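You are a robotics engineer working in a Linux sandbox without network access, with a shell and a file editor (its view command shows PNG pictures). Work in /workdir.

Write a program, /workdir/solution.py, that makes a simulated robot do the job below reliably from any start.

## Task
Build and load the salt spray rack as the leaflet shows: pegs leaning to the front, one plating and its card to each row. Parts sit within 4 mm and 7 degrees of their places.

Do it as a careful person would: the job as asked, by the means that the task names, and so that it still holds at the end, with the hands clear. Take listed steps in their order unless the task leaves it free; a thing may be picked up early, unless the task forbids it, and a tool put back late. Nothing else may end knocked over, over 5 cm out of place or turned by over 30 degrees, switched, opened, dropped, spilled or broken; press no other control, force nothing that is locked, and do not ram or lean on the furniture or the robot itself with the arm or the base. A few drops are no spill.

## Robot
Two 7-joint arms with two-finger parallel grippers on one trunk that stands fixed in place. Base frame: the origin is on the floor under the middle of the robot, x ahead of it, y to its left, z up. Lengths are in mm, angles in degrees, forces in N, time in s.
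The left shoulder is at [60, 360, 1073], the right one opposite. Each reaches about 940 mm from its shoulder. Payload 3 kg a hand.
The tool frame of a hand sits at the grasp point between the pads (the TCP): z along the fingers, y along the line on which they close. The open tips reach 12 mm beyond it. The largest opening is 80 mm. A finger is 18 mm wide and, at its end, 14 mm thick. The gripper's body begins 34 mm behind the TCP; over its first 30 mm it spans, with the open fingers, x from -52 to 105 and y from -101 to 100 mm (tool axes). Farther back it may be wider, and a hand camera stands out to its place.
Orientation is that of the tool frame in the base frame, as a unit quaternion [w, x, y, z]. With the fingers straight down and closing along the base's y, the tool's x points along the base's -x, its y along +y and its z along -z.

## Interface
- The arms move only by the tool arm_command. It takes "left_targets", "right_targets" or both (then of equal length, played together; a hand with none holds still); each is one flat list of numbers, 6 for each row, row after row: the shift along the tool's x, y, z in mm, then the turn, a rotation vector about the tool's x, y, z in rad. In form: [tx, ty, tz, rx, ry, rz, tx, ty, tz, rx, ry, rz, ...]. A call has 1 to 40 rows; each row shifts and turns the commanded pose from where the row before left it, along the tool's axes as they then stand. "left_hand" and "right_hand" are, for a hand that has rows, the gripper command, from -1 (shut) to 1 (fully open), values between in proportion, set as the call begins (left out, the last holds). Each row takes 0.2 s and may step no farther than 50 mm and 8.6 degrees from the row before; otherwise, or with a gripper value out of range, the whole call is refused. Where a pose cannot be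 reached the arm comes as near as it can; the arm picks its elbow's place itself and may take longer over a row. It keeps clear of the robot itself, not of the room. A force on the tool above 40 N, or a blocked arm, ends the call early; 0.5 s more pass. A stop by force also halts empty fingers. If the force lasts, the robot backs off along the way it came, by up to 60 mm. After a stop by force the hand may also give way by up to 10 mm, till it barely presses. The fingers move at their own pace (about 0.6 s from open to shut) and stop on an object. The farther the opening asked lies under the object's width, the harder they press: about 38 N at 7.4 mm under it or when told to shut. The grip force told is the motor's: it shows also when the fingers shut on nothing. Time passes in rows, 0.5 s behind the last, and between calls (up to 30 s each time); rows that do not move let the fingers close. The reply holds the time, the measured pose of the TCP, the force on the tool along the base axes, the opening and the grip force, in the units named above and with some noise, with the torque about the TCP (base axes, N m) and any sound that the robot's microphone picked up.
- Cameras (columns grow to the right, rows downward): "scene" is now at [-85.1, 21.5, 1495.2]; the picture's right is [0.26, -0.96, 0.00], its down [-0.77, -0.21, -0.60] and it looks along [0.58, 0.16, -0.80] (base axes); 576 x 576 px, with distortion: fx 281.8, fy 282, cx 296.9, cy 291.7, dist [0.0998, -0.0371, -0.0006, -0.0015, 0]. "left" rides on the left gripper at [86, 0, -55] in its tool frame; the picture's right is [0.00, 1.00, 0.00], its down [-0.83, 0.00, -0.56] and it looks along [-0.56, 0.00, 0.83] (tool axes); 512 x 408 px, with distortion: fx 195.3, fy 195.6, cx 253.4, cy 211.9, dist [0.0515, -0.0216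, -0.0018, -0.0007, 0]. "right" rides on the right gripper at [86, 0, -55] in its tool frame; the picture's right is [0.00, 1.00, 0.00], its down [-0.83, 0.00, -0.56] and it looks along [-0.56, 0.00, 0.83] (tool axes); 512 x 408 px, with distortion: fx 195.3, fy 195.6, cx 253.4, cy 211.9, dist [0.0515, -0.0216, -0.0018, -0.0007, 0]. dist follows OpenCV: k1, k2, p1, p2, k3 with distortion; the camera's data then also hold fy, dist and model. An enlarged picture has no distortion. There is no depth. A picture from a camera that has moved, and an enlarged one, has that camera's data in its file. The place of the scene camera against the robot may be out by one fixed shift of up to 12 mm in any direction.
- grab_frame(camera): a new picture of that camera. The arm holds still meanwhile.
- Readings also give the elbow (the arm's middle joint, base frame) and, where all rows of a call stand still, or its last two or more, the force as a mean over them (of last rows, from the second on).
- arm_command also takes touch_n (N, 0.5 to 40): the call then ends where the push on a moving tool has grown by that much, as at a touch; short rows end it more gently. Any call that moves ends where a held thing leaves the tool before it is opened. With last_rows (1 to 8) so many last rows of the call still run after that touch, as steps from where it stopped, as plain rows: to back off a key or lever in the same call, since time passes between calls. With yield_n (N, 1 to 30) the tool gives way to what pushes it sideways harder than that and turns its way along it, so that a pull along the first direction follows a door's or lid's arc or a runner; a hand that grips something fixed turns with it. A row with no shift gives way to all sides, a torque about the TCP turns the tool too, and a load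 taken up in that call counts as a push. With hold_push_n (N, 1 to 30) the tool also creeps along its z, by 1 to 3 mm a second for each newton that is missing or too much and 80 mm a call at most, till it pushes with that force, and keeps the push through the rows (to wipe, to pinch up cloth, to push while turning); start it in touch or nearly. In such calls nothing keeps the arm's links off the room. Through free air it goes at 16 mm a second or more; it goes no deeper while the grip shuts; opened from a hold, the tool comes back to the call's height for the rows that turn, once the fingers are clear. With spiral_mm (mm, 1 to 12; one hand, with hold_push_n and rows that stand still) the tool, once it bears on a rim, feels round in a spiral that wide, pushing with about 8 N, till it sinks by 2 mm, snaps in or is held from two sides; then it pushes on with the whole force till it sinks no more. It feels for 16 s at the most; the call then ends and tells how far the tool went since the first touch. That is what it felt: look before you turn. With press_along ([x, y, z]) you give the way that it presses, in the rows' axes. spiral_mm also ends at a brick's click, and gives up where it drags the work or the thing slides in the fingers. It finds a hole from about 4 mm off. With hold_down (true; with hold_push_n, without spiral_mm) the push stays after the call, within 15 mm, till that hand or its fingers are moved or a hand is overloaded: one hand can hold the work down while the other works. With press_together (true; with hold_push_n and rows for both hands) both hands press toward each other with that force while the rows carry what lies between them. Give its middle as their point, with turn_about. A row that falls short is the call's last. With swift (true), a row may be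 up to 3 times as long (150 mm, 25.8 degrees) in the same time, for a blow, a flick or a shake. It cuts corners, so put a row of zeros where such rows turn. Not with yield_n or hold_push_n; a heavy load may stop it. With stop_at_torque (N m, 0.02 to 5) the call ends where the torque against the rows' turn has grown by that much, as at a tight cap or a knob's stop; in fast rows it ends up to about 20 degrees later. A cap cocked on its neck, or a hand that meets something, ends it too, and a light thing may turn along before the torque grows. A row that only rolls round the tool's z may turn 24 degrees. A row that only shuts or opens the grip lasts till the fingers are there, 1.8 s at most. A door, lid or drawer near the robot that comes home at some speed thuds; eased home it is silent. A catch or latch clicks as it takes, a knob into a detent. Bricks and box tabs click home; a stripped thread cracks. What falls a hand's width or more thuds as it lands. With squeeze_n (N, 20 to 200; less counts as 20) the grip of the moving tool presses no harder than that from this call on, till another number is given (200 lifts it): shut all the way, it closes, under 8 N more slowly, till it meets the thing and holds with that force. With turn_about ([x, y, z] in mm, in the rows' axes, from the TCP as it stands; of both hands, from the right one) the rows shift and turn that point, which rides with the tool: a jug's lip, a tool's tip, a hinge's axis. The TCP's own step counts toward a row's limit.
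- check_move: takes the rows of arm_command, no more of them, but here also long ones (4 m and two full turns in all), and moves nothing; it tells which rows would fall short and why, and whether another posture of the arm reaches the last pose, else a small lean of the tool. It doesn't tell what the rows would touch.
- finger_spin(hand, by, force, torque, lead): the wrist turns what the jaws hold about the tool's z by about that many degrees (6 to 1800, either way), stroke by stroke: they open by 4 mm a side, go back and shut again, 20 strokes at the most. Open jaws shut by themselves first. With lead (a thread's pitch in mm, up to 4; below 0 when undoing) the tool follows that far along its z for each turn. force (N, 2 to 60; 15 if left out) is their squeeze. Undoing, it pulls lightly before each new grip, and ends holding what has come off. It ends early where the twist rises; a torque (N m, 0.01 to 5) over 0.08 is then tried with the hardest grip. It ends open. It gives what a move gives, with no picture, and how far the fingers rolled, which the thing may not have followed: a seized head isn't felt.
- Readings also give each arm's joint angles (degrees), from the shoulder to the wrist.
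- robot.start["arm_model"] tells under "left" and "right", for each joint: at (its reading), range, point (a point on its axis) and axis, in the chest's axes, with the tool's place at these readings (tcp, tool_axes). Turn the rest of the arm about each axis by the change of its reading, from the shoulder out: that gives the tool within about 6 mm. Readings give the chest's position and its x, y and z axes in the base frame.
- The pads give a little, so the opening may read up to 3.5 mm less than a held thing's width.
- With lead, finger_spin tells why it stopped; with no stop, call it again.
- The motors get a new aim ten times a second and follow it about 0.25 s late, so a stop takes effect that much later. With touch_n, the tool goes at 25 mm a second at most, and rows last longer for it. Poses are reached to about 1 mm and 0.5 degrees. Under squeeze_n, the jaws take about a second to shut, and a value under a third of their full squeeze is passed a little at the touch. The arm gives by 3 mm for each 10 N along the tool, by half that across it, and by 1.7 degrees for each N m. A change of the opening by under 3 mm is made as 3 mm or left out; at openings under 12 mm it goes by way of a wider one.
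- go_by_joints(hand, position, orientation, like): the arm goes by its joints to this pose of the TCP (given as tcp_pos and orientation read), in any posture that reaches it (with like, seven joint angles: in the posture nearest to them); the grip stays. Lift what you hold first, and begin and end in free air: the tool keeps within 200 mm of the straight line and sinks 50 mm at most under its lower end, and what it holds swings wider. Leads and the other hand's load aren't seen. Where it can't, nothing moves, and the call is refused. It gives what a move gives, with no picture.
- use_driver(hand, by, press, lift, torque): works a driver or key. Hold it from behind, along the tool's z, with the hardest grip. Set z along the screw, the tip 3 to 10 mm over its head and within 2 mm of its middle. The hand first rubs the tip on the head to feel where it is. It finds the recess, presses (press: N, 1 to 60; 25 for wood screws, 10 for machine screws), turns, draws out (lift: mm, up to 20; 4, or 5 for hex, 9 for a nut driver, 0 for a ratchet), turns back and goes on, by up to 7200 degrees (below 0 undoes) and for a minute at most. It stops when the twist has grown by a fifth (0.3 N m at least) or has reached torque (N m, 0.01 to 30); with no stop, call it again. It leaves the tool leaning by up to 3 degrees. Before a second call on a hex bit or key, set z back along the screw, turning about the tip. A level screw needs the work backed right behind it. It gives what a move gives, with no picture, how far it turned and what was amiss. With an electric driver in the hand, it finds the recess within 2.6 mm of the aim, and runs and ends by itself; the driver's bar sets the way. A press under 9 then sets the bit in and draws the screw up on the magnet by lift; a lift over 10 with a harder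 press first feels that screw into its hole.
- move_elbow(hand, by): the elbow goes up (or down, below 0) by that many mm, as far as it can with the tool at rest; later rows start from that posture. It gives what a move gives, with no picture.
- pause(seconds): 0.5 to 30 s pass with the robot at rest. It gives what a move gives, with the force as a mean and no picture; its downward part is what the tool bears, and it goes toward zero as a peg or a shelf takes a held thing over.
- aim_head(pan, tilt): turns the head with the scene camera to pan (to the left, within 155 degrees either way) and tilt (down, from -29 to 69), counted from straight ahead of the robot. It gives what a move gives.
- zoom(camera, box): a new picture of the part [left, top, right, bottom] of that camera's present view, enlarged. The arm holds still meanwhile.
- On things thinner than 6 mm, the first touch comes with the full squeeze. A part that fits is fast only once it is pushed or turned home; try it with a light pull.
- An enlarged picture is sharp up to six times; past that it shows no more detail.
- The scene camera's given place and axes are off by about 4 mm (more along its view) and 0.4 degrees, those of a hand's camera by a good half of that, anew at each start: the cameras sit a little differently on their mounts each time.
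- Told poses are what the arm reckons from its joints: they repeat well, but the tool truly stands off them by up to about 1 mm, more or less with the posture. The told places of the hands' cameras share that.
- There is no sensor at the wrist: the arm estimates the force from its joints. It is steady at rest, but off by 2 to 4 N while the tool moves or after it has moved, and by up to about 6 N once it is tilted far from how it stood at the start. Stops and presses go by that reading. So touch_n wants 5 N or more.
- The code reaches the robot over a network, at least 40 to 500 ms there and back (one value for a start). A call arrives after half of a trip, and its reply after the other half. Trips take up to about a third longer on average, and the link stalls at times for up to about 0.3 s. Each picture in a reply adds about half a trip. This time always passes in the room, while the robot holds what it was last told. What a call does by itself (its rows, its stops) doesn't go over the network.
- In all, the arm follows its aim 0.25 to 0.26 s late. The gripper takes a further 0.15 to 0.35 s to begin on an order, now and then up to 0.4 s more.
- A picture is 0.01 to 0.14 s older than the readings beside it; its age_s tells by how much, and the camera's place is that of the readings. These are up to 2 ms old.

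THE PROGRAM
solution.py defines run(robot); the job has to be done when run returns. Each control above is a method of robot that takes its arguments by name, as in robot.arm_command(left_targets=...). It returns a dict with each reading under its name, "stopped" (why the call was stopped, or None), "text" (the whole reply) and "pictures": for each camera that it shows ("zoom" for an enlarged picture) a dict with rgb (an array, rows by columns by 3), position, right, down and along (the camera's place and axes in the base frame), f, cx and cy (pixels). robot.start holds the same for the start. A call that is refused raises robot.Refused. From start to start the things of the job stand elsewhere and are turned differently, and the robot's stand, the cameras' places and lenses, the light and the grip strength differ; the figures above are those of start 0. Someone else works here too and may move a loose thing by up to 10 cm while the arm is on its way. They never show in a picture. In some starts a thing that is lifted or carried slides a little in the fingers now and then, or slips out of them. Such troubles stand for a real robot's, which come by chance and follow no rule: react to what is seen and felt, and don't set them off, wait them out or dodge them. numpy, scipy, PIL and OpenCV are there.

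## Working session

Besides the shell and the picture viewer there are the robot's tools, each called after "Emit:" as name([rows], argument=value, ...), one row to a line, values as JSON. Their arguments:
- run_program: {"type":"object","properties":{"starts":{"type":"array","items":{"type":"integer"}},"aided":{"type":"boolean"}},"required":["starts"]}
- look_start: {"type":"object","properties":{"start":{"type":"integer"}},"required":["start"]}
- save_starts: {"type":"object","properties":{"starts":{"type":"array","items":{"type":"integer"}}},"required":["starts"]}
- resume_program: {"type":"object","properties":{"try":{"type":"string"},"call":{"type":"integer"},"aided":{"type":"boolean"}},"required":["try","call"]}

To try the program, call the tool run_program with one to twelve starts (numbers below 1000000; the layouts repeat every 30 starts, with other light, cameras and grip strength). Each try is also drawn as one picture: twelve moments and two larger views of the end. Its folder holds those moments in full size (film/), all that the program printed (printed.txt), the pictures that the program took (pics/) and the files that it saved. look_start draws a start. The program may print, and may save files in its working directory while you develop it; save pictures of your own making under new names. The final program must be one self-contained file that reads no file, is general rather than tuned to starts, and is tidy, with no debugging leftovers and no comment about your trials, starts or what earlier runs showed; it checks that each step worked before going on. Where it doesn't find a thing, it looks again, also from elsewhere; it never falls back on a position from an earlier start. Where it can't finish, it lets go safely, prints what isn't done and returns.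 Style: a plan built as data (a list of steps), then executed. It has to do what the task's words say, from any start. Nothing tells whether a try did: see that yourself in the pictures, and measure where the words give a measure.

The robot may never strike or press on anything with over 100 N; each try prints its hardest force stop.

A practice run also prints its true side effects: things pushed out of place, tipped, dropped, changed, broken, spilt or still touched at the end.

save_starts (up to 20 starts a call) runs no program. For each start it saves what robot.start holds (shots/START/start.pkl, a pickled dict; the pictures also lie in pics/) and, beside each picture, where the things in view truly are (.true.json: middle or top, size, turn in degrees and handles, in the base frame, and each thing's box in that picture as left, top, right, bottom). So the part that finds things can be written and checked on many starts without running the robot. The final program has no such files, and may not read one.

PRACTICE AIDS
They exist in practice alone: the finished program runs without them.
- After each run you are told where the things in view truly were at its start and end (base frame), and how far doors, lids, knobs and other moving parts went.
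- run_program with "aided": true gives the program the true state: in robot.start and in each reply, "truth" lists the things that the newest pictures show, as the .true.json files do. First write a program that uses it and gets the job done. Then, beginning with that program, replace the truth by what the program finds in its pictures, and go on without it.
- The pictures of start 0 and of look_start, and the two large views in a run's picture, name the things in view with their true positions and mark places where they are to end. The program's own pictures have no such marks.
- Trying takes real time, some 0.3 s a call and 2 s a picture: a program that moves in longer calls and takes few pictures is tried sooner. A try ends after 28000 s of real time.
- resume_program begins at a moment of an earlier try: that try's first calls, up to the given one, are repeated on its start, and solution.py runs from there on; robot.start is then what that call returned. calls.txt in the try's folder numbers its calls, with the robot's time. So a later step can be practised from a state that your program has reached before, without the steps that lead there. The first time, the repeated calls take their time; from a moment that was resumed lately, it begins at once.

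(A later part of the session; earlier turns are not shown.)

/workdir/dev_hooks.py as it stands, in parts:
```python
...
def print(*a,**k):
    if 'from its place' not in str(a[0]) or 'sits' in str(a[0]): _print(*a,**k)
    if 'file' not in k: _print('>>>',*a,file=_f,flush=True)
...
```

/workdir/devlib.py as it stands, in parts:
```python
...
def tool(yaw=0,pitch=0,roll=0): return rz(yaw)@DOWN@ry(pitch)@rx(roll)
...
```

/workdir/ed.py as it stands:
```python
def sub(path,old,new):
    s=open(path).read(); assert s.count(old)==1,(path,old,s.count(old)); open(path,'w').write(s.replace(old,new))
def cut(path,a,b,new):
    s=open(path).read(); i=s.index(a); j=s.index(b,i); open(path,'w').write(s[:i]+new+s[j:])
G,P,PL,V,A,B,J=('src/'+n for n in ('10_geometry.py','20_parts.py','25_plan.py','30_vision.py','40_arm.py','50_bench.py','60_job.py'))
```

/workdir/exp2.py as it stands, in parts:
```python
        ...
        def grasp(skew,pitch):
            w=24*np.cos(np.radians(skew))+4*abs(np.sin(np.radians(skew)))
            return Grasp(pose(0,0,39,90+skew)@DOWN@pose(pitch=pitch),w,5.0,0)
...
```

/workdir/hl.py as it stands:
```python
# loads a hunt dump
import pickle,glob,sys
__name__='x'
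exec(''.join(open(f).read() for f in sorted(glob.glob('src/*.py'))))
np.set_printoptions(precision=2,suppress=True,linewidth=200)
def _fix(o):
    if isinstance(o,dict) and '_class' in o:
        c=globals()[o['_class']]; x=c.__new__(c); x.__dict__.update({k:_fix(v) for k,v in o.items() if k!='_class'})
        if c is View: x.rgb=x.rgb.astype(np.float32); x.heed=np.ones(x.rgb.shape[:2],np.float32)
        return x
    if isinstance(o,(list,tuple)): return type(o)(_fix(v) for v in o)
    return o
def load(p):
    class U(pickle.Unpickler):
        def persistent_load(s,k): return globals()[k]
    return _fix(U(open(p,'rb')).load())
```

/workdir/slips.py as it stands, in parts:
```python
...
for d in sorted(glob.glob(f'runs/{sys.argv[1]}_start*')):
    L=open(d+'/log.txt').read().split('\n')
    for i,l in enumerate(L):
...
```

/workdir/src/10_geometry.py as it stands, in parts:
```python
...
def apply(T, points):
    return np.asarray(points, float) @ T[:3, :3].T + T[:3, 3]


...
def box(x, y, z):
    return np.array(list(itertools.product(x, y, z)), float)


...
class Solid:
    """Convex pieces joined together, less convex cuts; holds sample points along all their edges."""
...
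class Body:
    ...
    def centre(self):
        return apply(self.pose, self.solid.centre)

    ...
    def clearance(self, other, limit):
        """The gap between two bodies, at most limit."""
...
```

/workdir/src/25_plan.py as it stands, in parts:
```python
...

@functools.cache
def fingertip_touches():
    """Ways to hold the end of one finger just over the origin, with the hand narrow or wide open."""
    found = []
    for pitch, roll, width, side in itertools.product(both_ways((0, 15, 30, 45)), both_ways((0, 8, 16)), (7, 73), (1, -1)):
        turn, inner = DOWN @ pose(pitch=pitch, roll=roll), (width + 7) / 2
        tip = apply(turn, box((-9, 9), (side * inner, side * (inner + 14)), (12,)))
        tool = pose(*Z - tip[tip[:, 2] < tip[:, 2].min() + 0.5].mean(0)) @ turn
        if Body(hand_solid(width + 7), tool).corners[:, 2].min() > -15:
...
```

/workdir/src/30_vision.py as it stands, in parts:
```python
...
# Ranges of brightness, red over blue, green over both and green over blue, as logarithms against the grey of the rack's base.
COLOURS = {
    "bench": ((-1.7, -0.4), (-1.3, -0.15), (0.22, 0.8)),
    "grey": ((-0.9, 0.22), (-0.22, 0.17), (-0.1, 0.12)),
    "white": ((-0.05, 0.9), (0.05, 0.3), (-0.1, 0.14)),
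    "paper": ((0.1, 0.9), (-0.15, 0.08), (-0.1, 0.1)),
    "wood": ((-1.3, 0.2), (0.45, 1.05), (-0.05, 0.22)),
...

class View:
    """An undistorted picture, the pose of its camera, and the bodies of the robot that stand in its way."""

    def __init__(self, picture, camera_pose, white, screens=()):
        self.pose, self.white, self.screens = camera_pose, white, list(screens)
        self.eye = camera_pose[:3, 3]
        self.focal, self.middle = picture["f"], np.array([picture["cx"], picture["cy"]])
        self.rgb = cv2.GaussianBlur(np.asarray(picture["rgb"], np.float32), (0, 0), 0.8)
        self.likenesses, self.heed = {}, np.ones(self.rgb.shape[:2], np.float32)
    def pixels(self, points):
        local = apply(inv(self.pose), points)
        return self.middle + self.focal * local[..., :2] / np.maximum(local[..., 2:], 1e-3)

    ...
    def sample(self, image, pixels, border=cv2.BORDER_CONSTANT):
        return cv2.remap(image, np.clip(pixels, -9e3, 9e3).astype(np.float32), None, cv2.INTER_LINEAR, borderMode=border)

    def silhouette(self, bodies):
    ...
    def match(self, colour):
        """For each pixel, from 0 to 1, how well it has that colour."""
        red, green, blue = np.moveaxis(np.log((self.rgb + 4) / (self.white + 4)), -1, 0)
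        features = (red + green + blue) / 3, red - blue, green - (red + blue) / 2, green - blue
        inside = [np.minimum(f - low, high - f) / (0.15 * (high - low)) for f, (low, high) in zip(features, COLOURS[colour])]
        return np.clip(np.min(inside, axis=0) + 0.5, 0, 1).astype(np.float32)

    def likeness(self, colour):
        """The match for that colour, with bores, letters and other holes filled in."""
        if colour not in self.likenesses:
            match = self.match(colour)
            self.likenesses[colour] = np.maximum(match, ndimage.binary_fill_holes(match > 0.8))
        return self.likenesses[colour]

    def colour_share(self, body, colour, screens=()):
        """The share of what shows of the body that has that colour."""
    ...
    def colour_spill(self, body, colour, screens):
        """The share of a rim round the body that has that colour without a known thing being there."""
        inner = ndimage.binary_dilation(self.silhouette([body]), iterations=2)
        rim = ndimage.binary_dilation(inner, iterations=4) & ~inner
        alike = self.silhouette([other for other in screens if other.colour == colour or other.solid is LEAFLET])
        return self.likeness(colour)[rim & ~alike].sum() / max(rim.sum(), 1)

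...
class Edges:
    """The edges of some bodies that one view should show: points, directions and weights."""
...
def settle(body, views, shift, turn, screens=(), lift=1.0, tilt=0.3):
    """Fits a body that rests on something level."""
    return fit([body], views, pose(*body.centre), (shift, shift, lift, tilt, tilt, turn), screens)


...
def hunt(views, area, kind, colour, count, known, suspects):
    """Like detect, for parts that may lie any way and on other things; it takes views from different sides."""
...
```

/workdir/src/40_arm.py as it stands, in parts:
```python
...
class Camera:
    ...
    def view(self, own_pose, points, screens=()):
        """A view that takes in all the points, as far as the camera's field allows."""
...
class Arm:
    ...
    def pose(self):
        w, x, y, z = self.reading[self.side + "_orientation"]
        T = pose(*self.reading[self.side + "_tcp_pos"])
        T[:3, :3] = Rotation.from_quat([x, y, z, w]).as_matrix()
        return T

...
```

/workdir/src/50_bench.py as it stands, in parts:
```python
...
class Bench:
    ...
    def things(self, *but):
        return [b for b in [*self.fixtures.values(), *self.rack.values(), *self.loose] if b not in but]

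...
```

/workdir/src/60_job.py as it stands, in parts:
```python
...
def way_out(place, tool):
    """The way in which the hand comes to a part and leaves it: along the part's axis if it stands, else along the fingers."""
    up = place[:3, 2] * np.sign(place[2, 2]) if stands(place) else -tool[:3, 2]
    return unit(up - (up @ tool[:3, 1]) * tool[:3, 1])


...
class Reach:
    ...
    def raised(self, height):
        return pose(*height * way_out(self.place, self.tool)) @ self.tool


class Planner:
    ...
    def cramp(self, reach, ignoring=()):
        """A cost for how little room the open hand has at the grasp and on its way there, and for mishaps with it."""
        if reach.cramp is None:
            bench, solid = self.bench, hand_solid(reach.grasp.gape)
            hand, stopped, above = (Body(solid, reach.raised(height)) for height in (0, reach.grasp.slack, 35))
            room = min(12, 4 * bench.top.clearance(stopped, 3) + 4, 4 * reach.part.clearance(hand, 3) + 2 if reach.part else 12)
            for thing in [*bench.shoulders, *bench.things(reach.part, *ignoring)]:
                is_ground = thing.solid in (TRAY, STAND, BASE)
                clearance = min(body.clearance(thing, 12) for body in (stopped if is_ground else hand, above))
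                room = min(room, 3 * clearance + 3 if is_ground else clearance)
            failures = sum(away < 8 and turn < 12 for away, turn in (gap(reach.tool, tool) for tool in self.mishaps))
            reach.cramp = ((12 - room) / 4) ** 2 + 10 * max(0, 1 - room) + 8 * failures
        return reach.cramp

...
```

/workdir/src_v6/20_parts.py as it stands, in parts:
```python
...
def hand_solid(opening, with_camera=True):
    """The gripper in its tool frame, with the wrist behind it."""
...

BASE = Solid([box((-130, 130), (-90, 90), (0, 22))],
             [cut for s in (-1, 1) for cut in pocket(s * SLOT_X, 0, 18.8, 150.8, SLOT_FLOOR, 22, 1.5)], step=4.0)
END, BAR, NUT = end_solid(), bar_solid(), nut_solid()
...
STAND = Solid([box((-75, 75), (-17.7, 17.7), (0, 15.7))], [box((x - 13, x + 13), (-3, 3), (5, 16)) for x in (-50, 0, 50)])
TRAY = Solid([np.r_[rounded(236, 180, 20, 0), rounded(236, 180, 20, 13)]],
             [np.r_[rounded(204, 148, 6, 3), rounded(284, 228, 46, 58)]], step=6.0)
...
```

View /tmp/m.png

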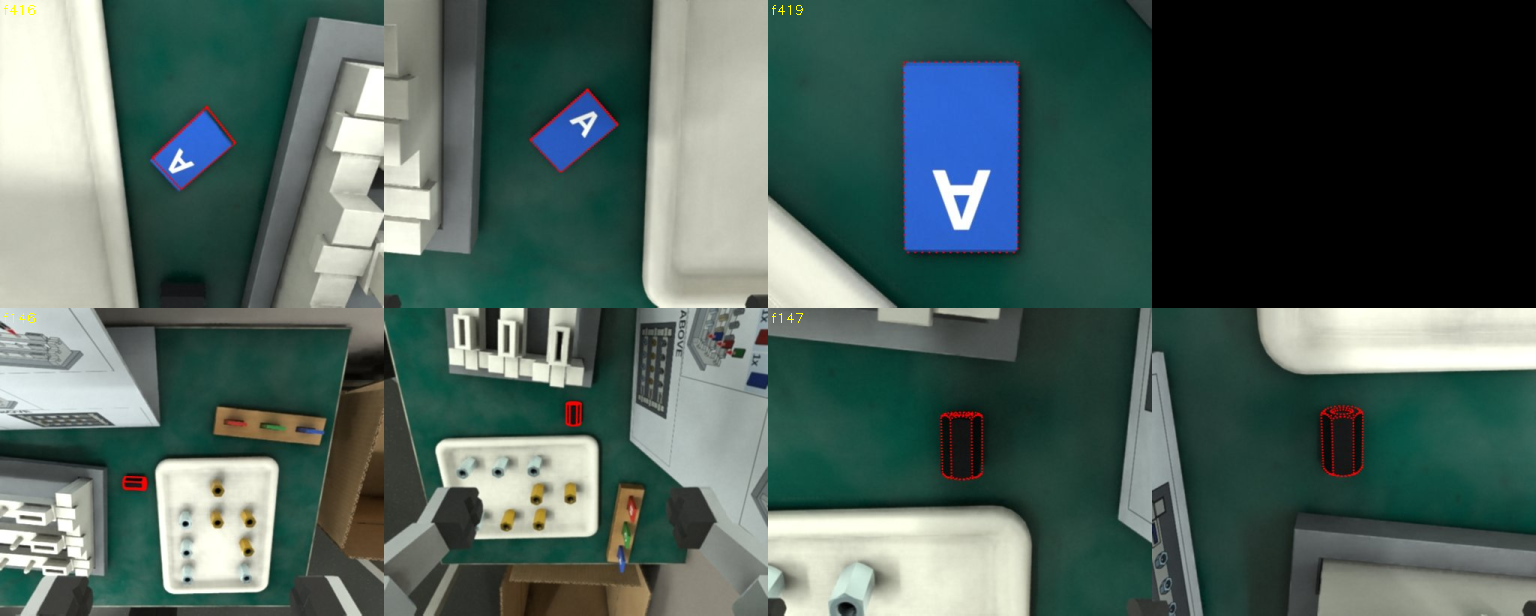

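```bash
cd /workdir && cat > /tmp/e10.py <<'E'
exec(open('ed.py').read())
sub(P,'''BASE = Solid([box((-130''','''@functools.cache
def swept_hand(opening, slant):
    """The room that the hand takes on the last stretch of a way that runs at that angle to its fingers."""
    way = apply(pose(pitch=slant), (0, 0, -38))
    return Solid([np.r_[piece, piece + way] for piece in hand_solid(opening).pieces], step=7.0)


BASE = Solid([box((-130''')
cut(J,'''            bench, solid = self.bench, hand_solid(reach.grasp.gape)''','''            failures = sum(''','''            bench, gape = self.bench, reach.grasp.gape
            x, _, z = -way_out(reach.place, reach.tool) @ reach.tool[:3, :3]
            coming, stopped = (Body(swept_hand(gape, 3 * round(np.degrees(np.arctan2(x, z)) / 3)), reach.raised(height))
                               for height in (0, reach.grasp.slack))
            room = min(12, 4 * bench.top.clearance(stopped, 3) + 4)
            if reach.part:
                room = min(room, 4 * reach.part.clearance(Body(hand_solid(gape), reach.tool), 3) + 2)
            for thing in [*bench.shoulders, *bench.things(reach.part, *ignoring)]:
                room = min(room, 3 * stopped.clearance(thing, 3) + 3 if thing.solid in (TRAY, STAND, BASE) else coming.clearance(thing, 12))
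''')
E
python3 /tmp/e10.py; cat > /tmp/t.py <<'E'
exec(open('hl.py').read())
import time
old=Edges.contrast
def new(self,half):
    s=old(self,half)
    line=self.pixels[:,None]+np.arange(-half,half+1)[:,None]*self.across[:,None]
    lum=self.view.sample(self.view.rgb,line,cv2.BORDER_REPLICATE).mean(2)
    return s*np.maximum(1,np.sqrt(REF/(lum+8)))
for f in ['031_start20/h146','031_start20/h147','031_start20/h161','031_start20/h171','031_start20/h162','031_start20/h186','031_start13/h143','030_start13/h152','030_start13/h153']:
    try: views,area,kind,colour,count,known,tr=load('runs/'+f+'.pkl')
    except Exception as e: print(f,e); continue
    out=[]
    for REF in (0,100):
        Edges.contrast=new
        r=hunt(views,area,kind,colour,count,known,[])
        for q,p in r:
            sup=settle(p,views,1,2,known).support
            out.append(f'{q:.2f} sup {sup:.2f} {p.centre.round()} '+str([(round(float(v.colour_share(p,colour,known)),2),round(float(v.colour_spill(p,colour,known)),2)) for v in views]))
    print(f,views[0].white,*out,sep='\n   ')
E
python3 /tmp/t.py
```

```text
031_start20/h146
   [123.59 130.33 129.9 ]
   0.62 sup 0.72 [590. -47. 757.] [(0.59, 0.0), (0.45, 0.0)]
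   0.66 sup 0.78 [590. -47. 756.] [(0.6, 0.0), (0.47, 0.0)]
031_start20/h147
   [103.22 110.76 108.44]
   0.46 sup 0.37 [591. -47. 769.] [(0.6, 0.14), (0.6, 0.14)]
   0.47 sup 0.40 [591. -47. 769.] [(0.6, 0.14), (0.61, 0.14)]
031_start20/h161
   [123.59 130.33 129.9 ]
   0.62 sup 0.62 [592. -48. 760.] [(0.48, 0.0), (0.6, 0.0)]
   0.62 sup 0.61 [592. -48. 760.] [(0.48, 0.0), (0.6, 0.0)]
031_start20/h171
   [103.22 110.76 108.44]
   0.62 sup 0.50 [511. 193. 786.] [(0.96, 0.2), (0.76, 0.08)]
031_start20/h162
   [123.59 130.33 129.9 ]
   0.50 sup 0.33 [499.  54. 789.] [(0.28, 0.12), (0.99, 0.2)]
   0.61 sup 0.54 [498.  56. 781.] [(0.0, 0.13), (0.99, 0.2)]
031_start20/h186
   [123.59 130.33 129.9 ]
   0.52 sup 0.59 [496.  61. 817.] [(0.17, 0.04), (0.83, 0.12)]
   0.54 sup 0.64 [496.  61. 815.] [(0.18, 0.04), (0.84, 0.12)]
031_start13/h143 [Errno 2] No such file or directory: 'runs/031_start13/h143.pkl'
030_start13/h152
   [119.56 121.93 121.78]
   0.70 sup 0.77 [653.  78. 760.] [(0.74, 0.02), (0.61, 0.02)]
   0.72 sup 0.80 [652.  78. 760.] [(0.72, 0.02), (0.6, 0.02)]
030_start13/h153
   [119.56 121.93 121.78]
   0.50 sup 0.42 [651.  77. 764.] [(0.87, 0.02), (0.6, 0.27)]
   0.52 sup 0.46 [651.  77. 764.] [(0.86, 0.03), (0.59, 0.28)]
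```

```bash
cd /workdir && cat > /tmp/t.py <<'E'
exec(open('hl.py').read())
F=lambda p,w:(lambda r,g,b:np.c_[(r+g+b)/3,r-b,g-(r+b)/2,g-b])(*np.log((p+4)/(w+4)).T)
ims=[]
for f,v6 in [('031_start20/h147',(590.9,-47.6,758.4,1.1,-2,84.4)),('031_start20/h161',(591.6,-47.9,760.3,-0.3,0,90)),('030_start13/h153',(654.6,77.9,758.7,-85.3,-0.2,90.1))]:
    views,area,kind,colour,count,known,tr=load('runs/'+f+'.pkl'); b=Body(NUT,pose(*v6)@pose(z=-15))
    for v in views:
        m=v.silhouette([b]); inner=ndimage.binary_erosion(m,iterations=2); rim=ndimage.binary_dilation(m,iterations=12)&~ndimage.binary_dilation(m,iterations=3)
        print(f,'nut',*np.percentile(F(v.rgb[inner],v.white),[5,50,95],axis=0).T,'\n      rim',*np.percentile(F(v.rgb[rim],v.white),[5,50,95],axis=0).T)
        c=v.pixels(b.centre).astype(int); crop=lambda a:a[max(0,c[1]-70):c[1]+70,max(0,c[0]-70):c[0]+70]
        ims.append(np.vstack([cv2.resize(np.clip(crop(v.rgb)*3,0,255),(240,240)),cv2.resize(np.dstack([crop(v.likeness('black'))*255]*3),(240,240))]))
cv2.imwrite('/tmp/m.png',np.hstack(ims)[...,::-1])
E
python3 /tmp/t.py
```

```text
031_start20/h147 nut [-2.5  -1.87 -1.63] [-0.54 -0.1   0.03] [-0.02  0.08  0.43] [-0.02  0.03  0.18] 
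      rim [-1.7  -1.43 -1.01] [-1.35 -0.54 -0.35] [0.32 0.42 0.85] [0.12 0.16 0.19]
031_start20/h147 nut [-2.4  -1.78 -1.67] [-0.73 -0.11  0.  ] [-0.02  0.08  0.52] [-0.04  0.02  0.16] 
      rim [-1.68 -1.36 -1.13] [-1.41 -0.61 -0.37] [0.32 0.45 0.87] [0.12 0.14 0.18]
031_start20/h161 nut [-2.48 -1.77 -1.65] [-0.65 -0.13  0.02] [-0.03  0.1   0.48] [-0.03  0.04  0.16] 
      rim [-1.88 -1.08 -0.94] [-1.79 -0.55 -0.43] [0.34 0.41 1.08] [0.12 0.14 0.18]
031_start20/h161 nut [-2.67 -1.98 -1.8 ] [-0.88 -0.12 -0.01] [-0.03  0.08  0.64] [-0.05  0.    0.19] 
      rim [-2.22 -1.57 -1.37] [-1.08 -0.68 -0.49] [0.38 0.49 0.72] [0.12 0.15 0.18]
030_start13/h153 nut [-2.76 -1.69 -1.31] [-0.48 -0.09 -0.03] [-0.04  0.01  0.37] [-0.08 -0.02  0.14] 
      rim [-1.96 -1.47 -0.16] [-1.44 -0.48  0.  ] [-0.    0.36  0.92] [-0.01  0.12  0.2 ]
030_start13/h153 nut [-2.77 -1.72 -1.58] [-0.4  -0.08 -0.03] [-0.04 -0.    0.33] [-0.08 -0.04  0.14] 
      rim [-2.5  -1.4  -0.07] [-1.36 -0.66  0.  ] [-0.    0.47  0.9 ] [-0.01  0.14  0.25][ WARN:0@0.379] global loadsave.cpp:1063 imwrite_ Unsupported depth image for selected encoder is fallbacked to CV_8U.
```

View /tmp/m.png

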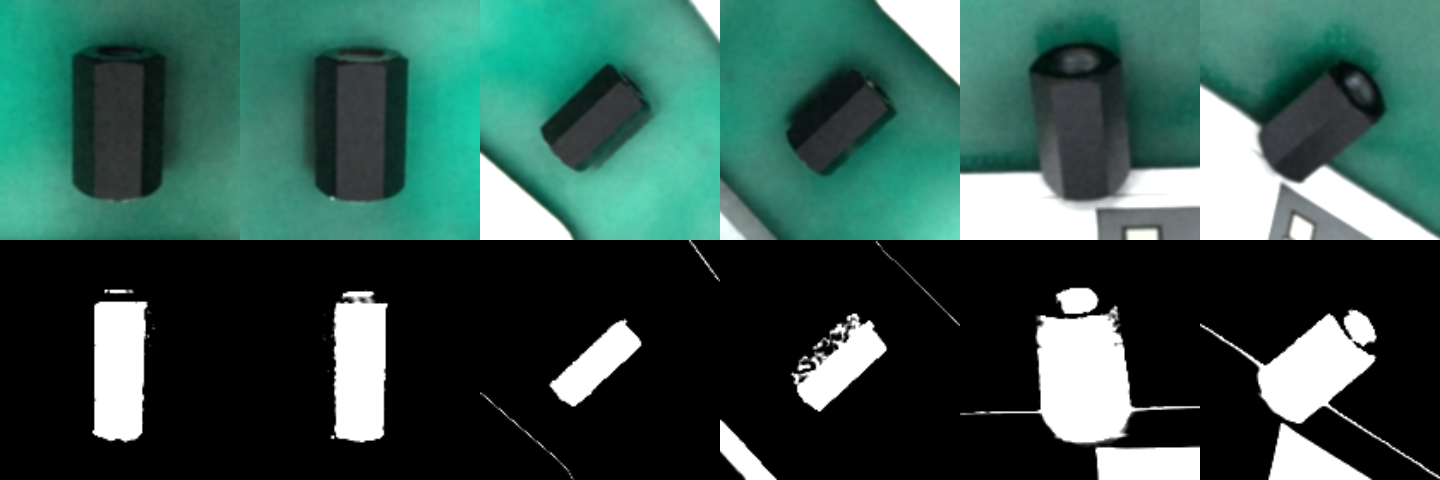

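```bash
cd /workdir && cat > /tmp/e11.py <<'E'
exec(open('ed.py').read())
cut(V,'''COLOURS = {''','''class View:''','''COLOURS = [
    ("bench", (-1.7, -0.4), (-1.3, -0.15), (0.22, 0.8)),
    ("grey", (-0.9, 0.22), (-0.22, 0.17), (-0.1, 0.12)),
    ("white", (-0.05, 0.9), (0.05, 0.3), (-0.1, 0.14)),
    ("paper", (0.1, 0.9), (-0.15, 0.08), (-0.1, 0.1)),
    ("wood", (-1.3, 0.2), (0.45, 1.05), (-0.05, 0.22)),
    ("black", (-3.0, -0.7), (-0.3, 0.25), (-0.15, 0.15)),
    ("black", (-3.4, -1.8), (-0.62, 0.1), (-0.1, 0.42)),
    ("gold", (-1.3, 0.3), (0.7, 2.2), (0.2, 0.8)),
    ("silver", (-0.55, 0.8), (-0.35, 0.05), (0.0, 0.2)),
    ("green", (-1.7, 0.1), (-0.7, 0.6), (0.3, 1.4), (0.31, 1.1)),
    ("red", (-1.6, 0.1), (0.6, 2.4), (-1.0, -0.12)),
    ("blue", (-1.6, 0.1), (-2.0, -0.45), (-0.35, 0.15)),
]


''')
cut(V,'''        inside = [np.minimum(f - low''','''    def likeness(''','''        inside = [np.min([np.minimum(f - low, high - f) / (0.15 * (high - low)) for f, (low, high) in zip(features, ranges)], axis=0)
                  for name, *ranges in COLOURS if name == colour]
        return np.clip(np.max(inside, axis=0) + 0.5, 0, 1).astype(np.float32)

''')
E
python3 /tmp/e11.py; cat > /tmp/t.py <<'E'
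exec(open('hl.py').read())
import re
full=list(COLOURS)
for d in sorted(glob.glob('runs/029_start*')+glob.glob('runs/03[01]_start*')):
  for l in open(d+'/log.txt'):
    m=re.match(r"  hunt#(\d+) nut black (.*)",l)
    if not m: continue
    views,area,kind,colour,count,known,tr=load(d+f'/h{int(m[1]):03d}.pkl')
    r=hunt(views,area,kind,colour,count,known,[])
    print(d[5:],m[1],re.sub(r' +',' ',m[2])[:30],'=>',[f'{q:.2f}{"A"*p.askew} {p.centre.round()}' for q,p in r],flush=True)
E
timeout 550 python3 /tmp/t.py
```

```text
029_start44 88 ['0.77[623.5 -69.8 767.9 35. - => ['0.77 [624. -70. 768.]']
029_start44 90 ['0.81[ 624. -70.3 766.7 -144. => ['0.81 [624. -70. 767.]']
029_start53 125 ['0.82[ 390.7 -222.8 767.2 -28 => ['0.82 [ 391. -223.  767.]']
029_start53 129 ['0.83[ 391.7 -223.6 770.2 -14 => ['0.83 [ 392. -224.  770.]']
029_start54 109 ['0.76[ 479. -128.2 766.7 -147 => ['0.76 [ 479. -128.  767.]']
029_start54 110 ['0.86[ 479.8 -128.8 768.5 149 => ['0.86 [ 480. -129.  769.]']
030_start13 142 ['0.37A[ 464.6 -219.4 800.8 4. => ['0.37A [ 465. -219.  800.]']
030_start13 152 ['0.70A[652.9 78. 760.1 -88.4  => ['0.81 [653.  78. 759.]']
030_start13 153 ['0.81A[654.6 77.9 758.7 -85.3 => ['0.88 [655.  78. 759.]']
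030_start13 154 ['0.77[654.3 77.8 758.9 -85.3  => ['0.85 [654.  78. 759.]']
030_start13 155 ['0.85[654.6 77.8 758.7 -85.3  => ['0.87 [655.  78. 759.]']
030_start13 156 ['0.75A[654. 77.8 759.9 -85.1  => ['0.80A [654.  78. 760.]']
030_start13 157 ['0.80[654.1 77.9 759.1 -85. 0 => ['0.86 [654.  78. 759.]']
030_start13 158 ['0.78[654.4 77.9 759.6 95.3 - => ['0.85 [654.  78. 760.]']
030_start13 159 ['0.85[654.4 78. 758.8 94.8 0. => ['0.87 [654.  78. 759.]']
030_start13 160 ['0.79[654. 77.9 759.2 -84.8 0 => ['0.85 [654.  78. 759.]']
030_start13 161 ['0.84[654.7 78.2 758.6 -85.3  => ['0.58A [653.  76. 762.]']
030_start13 162 ['0.76A[654.7 77.6 758.4 -85.2 => ['0.87 [655.  78. 759.]']
030_start13 163 ['0.83[654.7 77.7 758.5 -85. 0 => ['0.87 [655.  78. 758.]']
030_start13 164 ['0.78[654.5 77.4 758.9 94.5 0 => ['0.86 [655.  77. 759.]']
030_start13 165 ['0.85[654.3 77.7 758.9 94.6 0 => ['0.89 [654.  78. 759.]']
030_start13 166 ['0.74A[654.4 77.9 758.9 -85.  => ['0.86 [654.  78. 759.]']
030_start13 167 ['0.80[654.3 77.8 759.1 -85.2  => ['0.83 [654.  78. 759.]']
030_start13 233 ['0.44A[512.9 185.9 801.3 -5.1 => ['0.43A [513. 186. 801.]']
030_start13 236 ['0.42A[557.5 178.3 830.1 -5.3 => ['0.42A [557. 178. 830.]']
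030_start13 238 [] 1.0s => []
030_start13 289 ['0.24A[338.9 -37.7 824. -89.9 => ['0.25A [339. -38. 824.]']
030_start13 291 ['0.30A[385. -98.4 840.5 -93.8 => ['0.30A [385. -98. 840.]']
030_start13 313 ['0.38[ 683.7 -194.1 766.4 -66 => ['0.38 [ 684. -195.  766.]']
030_start13 317 ['0.80[655.3 77.7 759.2 94.8 - => ['0.85 [655.  78. 759.]']
030_start13 319 ['0.85[654.1 77.9 757.2 94.7 - => ['0.88 [654.  78. 757.]']
030_start13 410 ['0.58A[ 653.9 78.3 763.5 -100 => ['0.85 [654.  77. 759.]']
030_start13 411 ['0.78A[653.8 77.9 758.7 -85.1 => ['0.86 [654.  78. 759.]']
030_start13 412 ['0.82[653.9 77.1 758.6 -84.5  => ['0.86 [654.  77. 759.]']
030_start13 413 ['0.83[654.6 78.2 758.8 -85.5  => ['0.86 [655.  78. 759.]']
030_start13 414 ['0.75A[654.5 77.7 758.4 -85.1 => ['0.84 [654.  78. 759.]']
030_start13 415 ['0.80[654.2 77.7 759.4 -85.4  => ['0.81 [654.  78. 759.]']
030_start13 416 ['0.79[654.4 77.6 758.7 94.9 - => ['0.85 [654.  78. 759.]']
030_start13 417 ['0.84[654.4 77.9 759. 94.4 0. => ['0.88 [654.  78. 759.]']
030_start13 418 ['0.76[654.8 77.2 758.5 94.5 0 => ['0.83 [655.  77. 758.]']
030_start13 419 ['0.84[654.4 77.9 759.2 94.4 0 => ['0.86 [654.  78. 759.]']
030_start13 420 ['0.78[654.4 77.6 759.4 -84.6  => ['0.86 [654.  78. 759.]']
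030_start13 421 ['0.81[654.2 78.1 759.5 -85.5  => ['0.83 [654.  78. 760.]']
030_start13 422 ['0.79[654.5 77.4 758.5 -84.6  => ['0.86 [655.  77. 759.]']
030_start13 423 ['0.83[654.5 77.9 758.9 -85.3  => ['0.87 [654.  78. 759.]']
030_start13 424 ['0.77[654.8 77.6 758.7 94.6 - => ['0.79A [655.  78. 758.]']
030_start13 425 ['0.84[654.5 78. 758.7 94.7 0. => ['0.87 [654.  78. 759.]']
030_start20 109 ['0.51A[349.7 -78.5 765.7 179. => ['0.44A [351. -78. 769.]']
030_start20 110 ['0.29[342.5 -59.4 754.3 178.8 => ['0.29 [343. -59. 754.]']
030_start20 121 ['0.65A[ 610.4 -54.5 762.1 -14 => ['0.72A [610. -54. 762.]']
030_start20 123 ['0.73[607.9 -54.1 765.4 148.5 => ['0.75 [608. -54. 765.]']
030_start59 92 ['0.82[571.2 -37.5 768.8 89.1  => ['0.82 [571. -37. 769.]']
030_start59 93 ['0.80[572.1 -37.5 768.3 27.9  => ['0.80 [572. -37. 768.]']
031_start13 136 ['0.35A[ 463.6 -219.8 791.3 1. => ['0.35A [ 464. -220.  793.]']
031_start13 145 ['0.58[575.7 71.2 768.4 141. - => ['0.84 [574.  71. 760.]']
031_start13 146 ['0.54[573.8 71.5 770.3 13.8 0 => ['0.82 [574.  71. 760.]']
031_start13 147 ['0.87[573.5 71.4 759.4 -47.5  => ['0.89 [573.  71. 759.]']
031_start13 157 ['0.71[483.9 83.6 765.8 60.9 0 => ['0.78 [484.  84. 766.]']
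031_start20 136 ['0.43A[ 671. -325.1 802.4 2.  => ['0.41A [ 671. -325.  802.]']
031_start20 146 ['0.62A[589.9 -46.6 756.6 -0.6 => ['0.78 [590. -47. 757.]']
031_start20 147 ['0.59[590.9 -47.6 758.4 1.1 - => ['0.76 [591. -48. 758.]']
031_start20 148 ['0.23[ 559. -347.3 759.5 -90. => ['0.22 [ 559. -347.  759.]']
031_start20 160 ['0.59A[590. -49.3 758.3 -0.6  => ['0.74 [590. -49. 759.]']
031_start20 161 ['0.62[591.6 -47.9 760.3 -0.3  => ['0.74 [592. -48. 760.]']
031_start20 162 ['0.54A[498.9 55.3 787.7 177.4 => ['0.71A [590. -50. 759.]']
031_start20 163 ['0.46A[506.2 52.8 819.5 173.9 => ['0.46A [506.  53. 820.]']
031_start20 164 ['0.38A[522.7 216.1 817.5 1.9  => ['0.38A [523. 216. 817.]']
031_start20 165 ['0.45A[378.4 379.8 814.6 -25. => ['0.45A [378. 380. 815.]']
031_start20 166 ['0.42A[372.8 597.8 804.8 -0.2 => ['0.42A [374. 598. 806.]']
031_start20 170 ['0.38A[ 686.4 -342.7 786. 173 => ['0.38A [ 686. -343.  786.]']
031_start20 171 ['0.63A[511.3 192.3 784.7 15.  => []
031_start20 172 ['0.44A[524.1 214.7 817.7 -8.1 => ['0.44A [524. 215. 818.]']
031_start20 173 ['0.32A[ 647.3 -363.1 819.4 -1 => ['0.32A [ 646. -361.  821.]']
031_start20 185 ['0.42[596. -46.2 768.9 96.8 - => ['0.72 [590. -50. 759.]']
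031_start20 186 ['0.52A[495.8 60.8 816.9 170.  => ['0.68A [589. -46. 756.]']
031_start20 187 ['0.38A[509.4 57.9 826.1 173.9 => ['0.38A [509.  58. 826.]']
031_start20 188 ['0.38A[518.7 213. 816.4 -3.8  => ['0.39A [519. 212. 816.]']
031_start20 189 ['0.30A[580.9 317.1 802.4 83.3 => ['0.30A [581. 317. 802.]']
031_start20 190 ['0.32A[341.8 655.8 760.1 178. => ['0.33A [342. 656. 760.]']
031_start20 241 ['0.29A[ 449.9 -348.1 766.8 -1 => ['0.29A [ 450. -348.  767.]']
031_start20 243 ['0.62A[591.8 -49. 761.8 -1.1  => ['0.72 [591. -49. 757.]']
031_start57 144 ['0.31A[ 538.6 -185.1 810. -16 => ['0.31A [ 539. -185.  810.]']
031_start57 154 ['0.53A[576. 163.8 795.4 5.3 1 => ['0.64 [638.  42. 767.]']
031_start57 155 ['0.51A[574.4 166.3 782.6 5.9  => ['0.50A [574. 166. 782.]']
031_start57 159 ['0.38[641. 38.9 767.6 28.7 -0 => ['0.41 [641.  39. 767.]']
031_start57 166 ['0.43A[644.5 41.4 773. -67.1  => ['0.66 [642.  45. 766.]']
031_start58 136 ['0.29[ 505.4 -294.1 759.7 -91 => ['0.29 [ 505. -294.  760.]']
031_start58 144 ['0.78[442.9 -26.8 759.2 -1.3  => ['0.83 [443. -27. 759.]']
031_start58 145 ['0.70[443. -27.9 758.6 -3. -0 => ['0.76 [443. -28. 759.]']
031_start58 148 ['0.85[422.7 -43.9 758.8 103.1 => ['0.88 [423. -44. 759.]']
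031_start58 149 ['0.76[423.4 -43.7 758.1 103.5 => ['0.87 [423. -44. 758.]']
031_start58 157 ['0.83[337.5 -36.3 759.2 89.9  => ['0.86 [338. -36. 759.]']
031_start58 170 ['0.69[314. -12.8 765.6 91.3 0 => ['0.77 [314. -13. 766.]']
```

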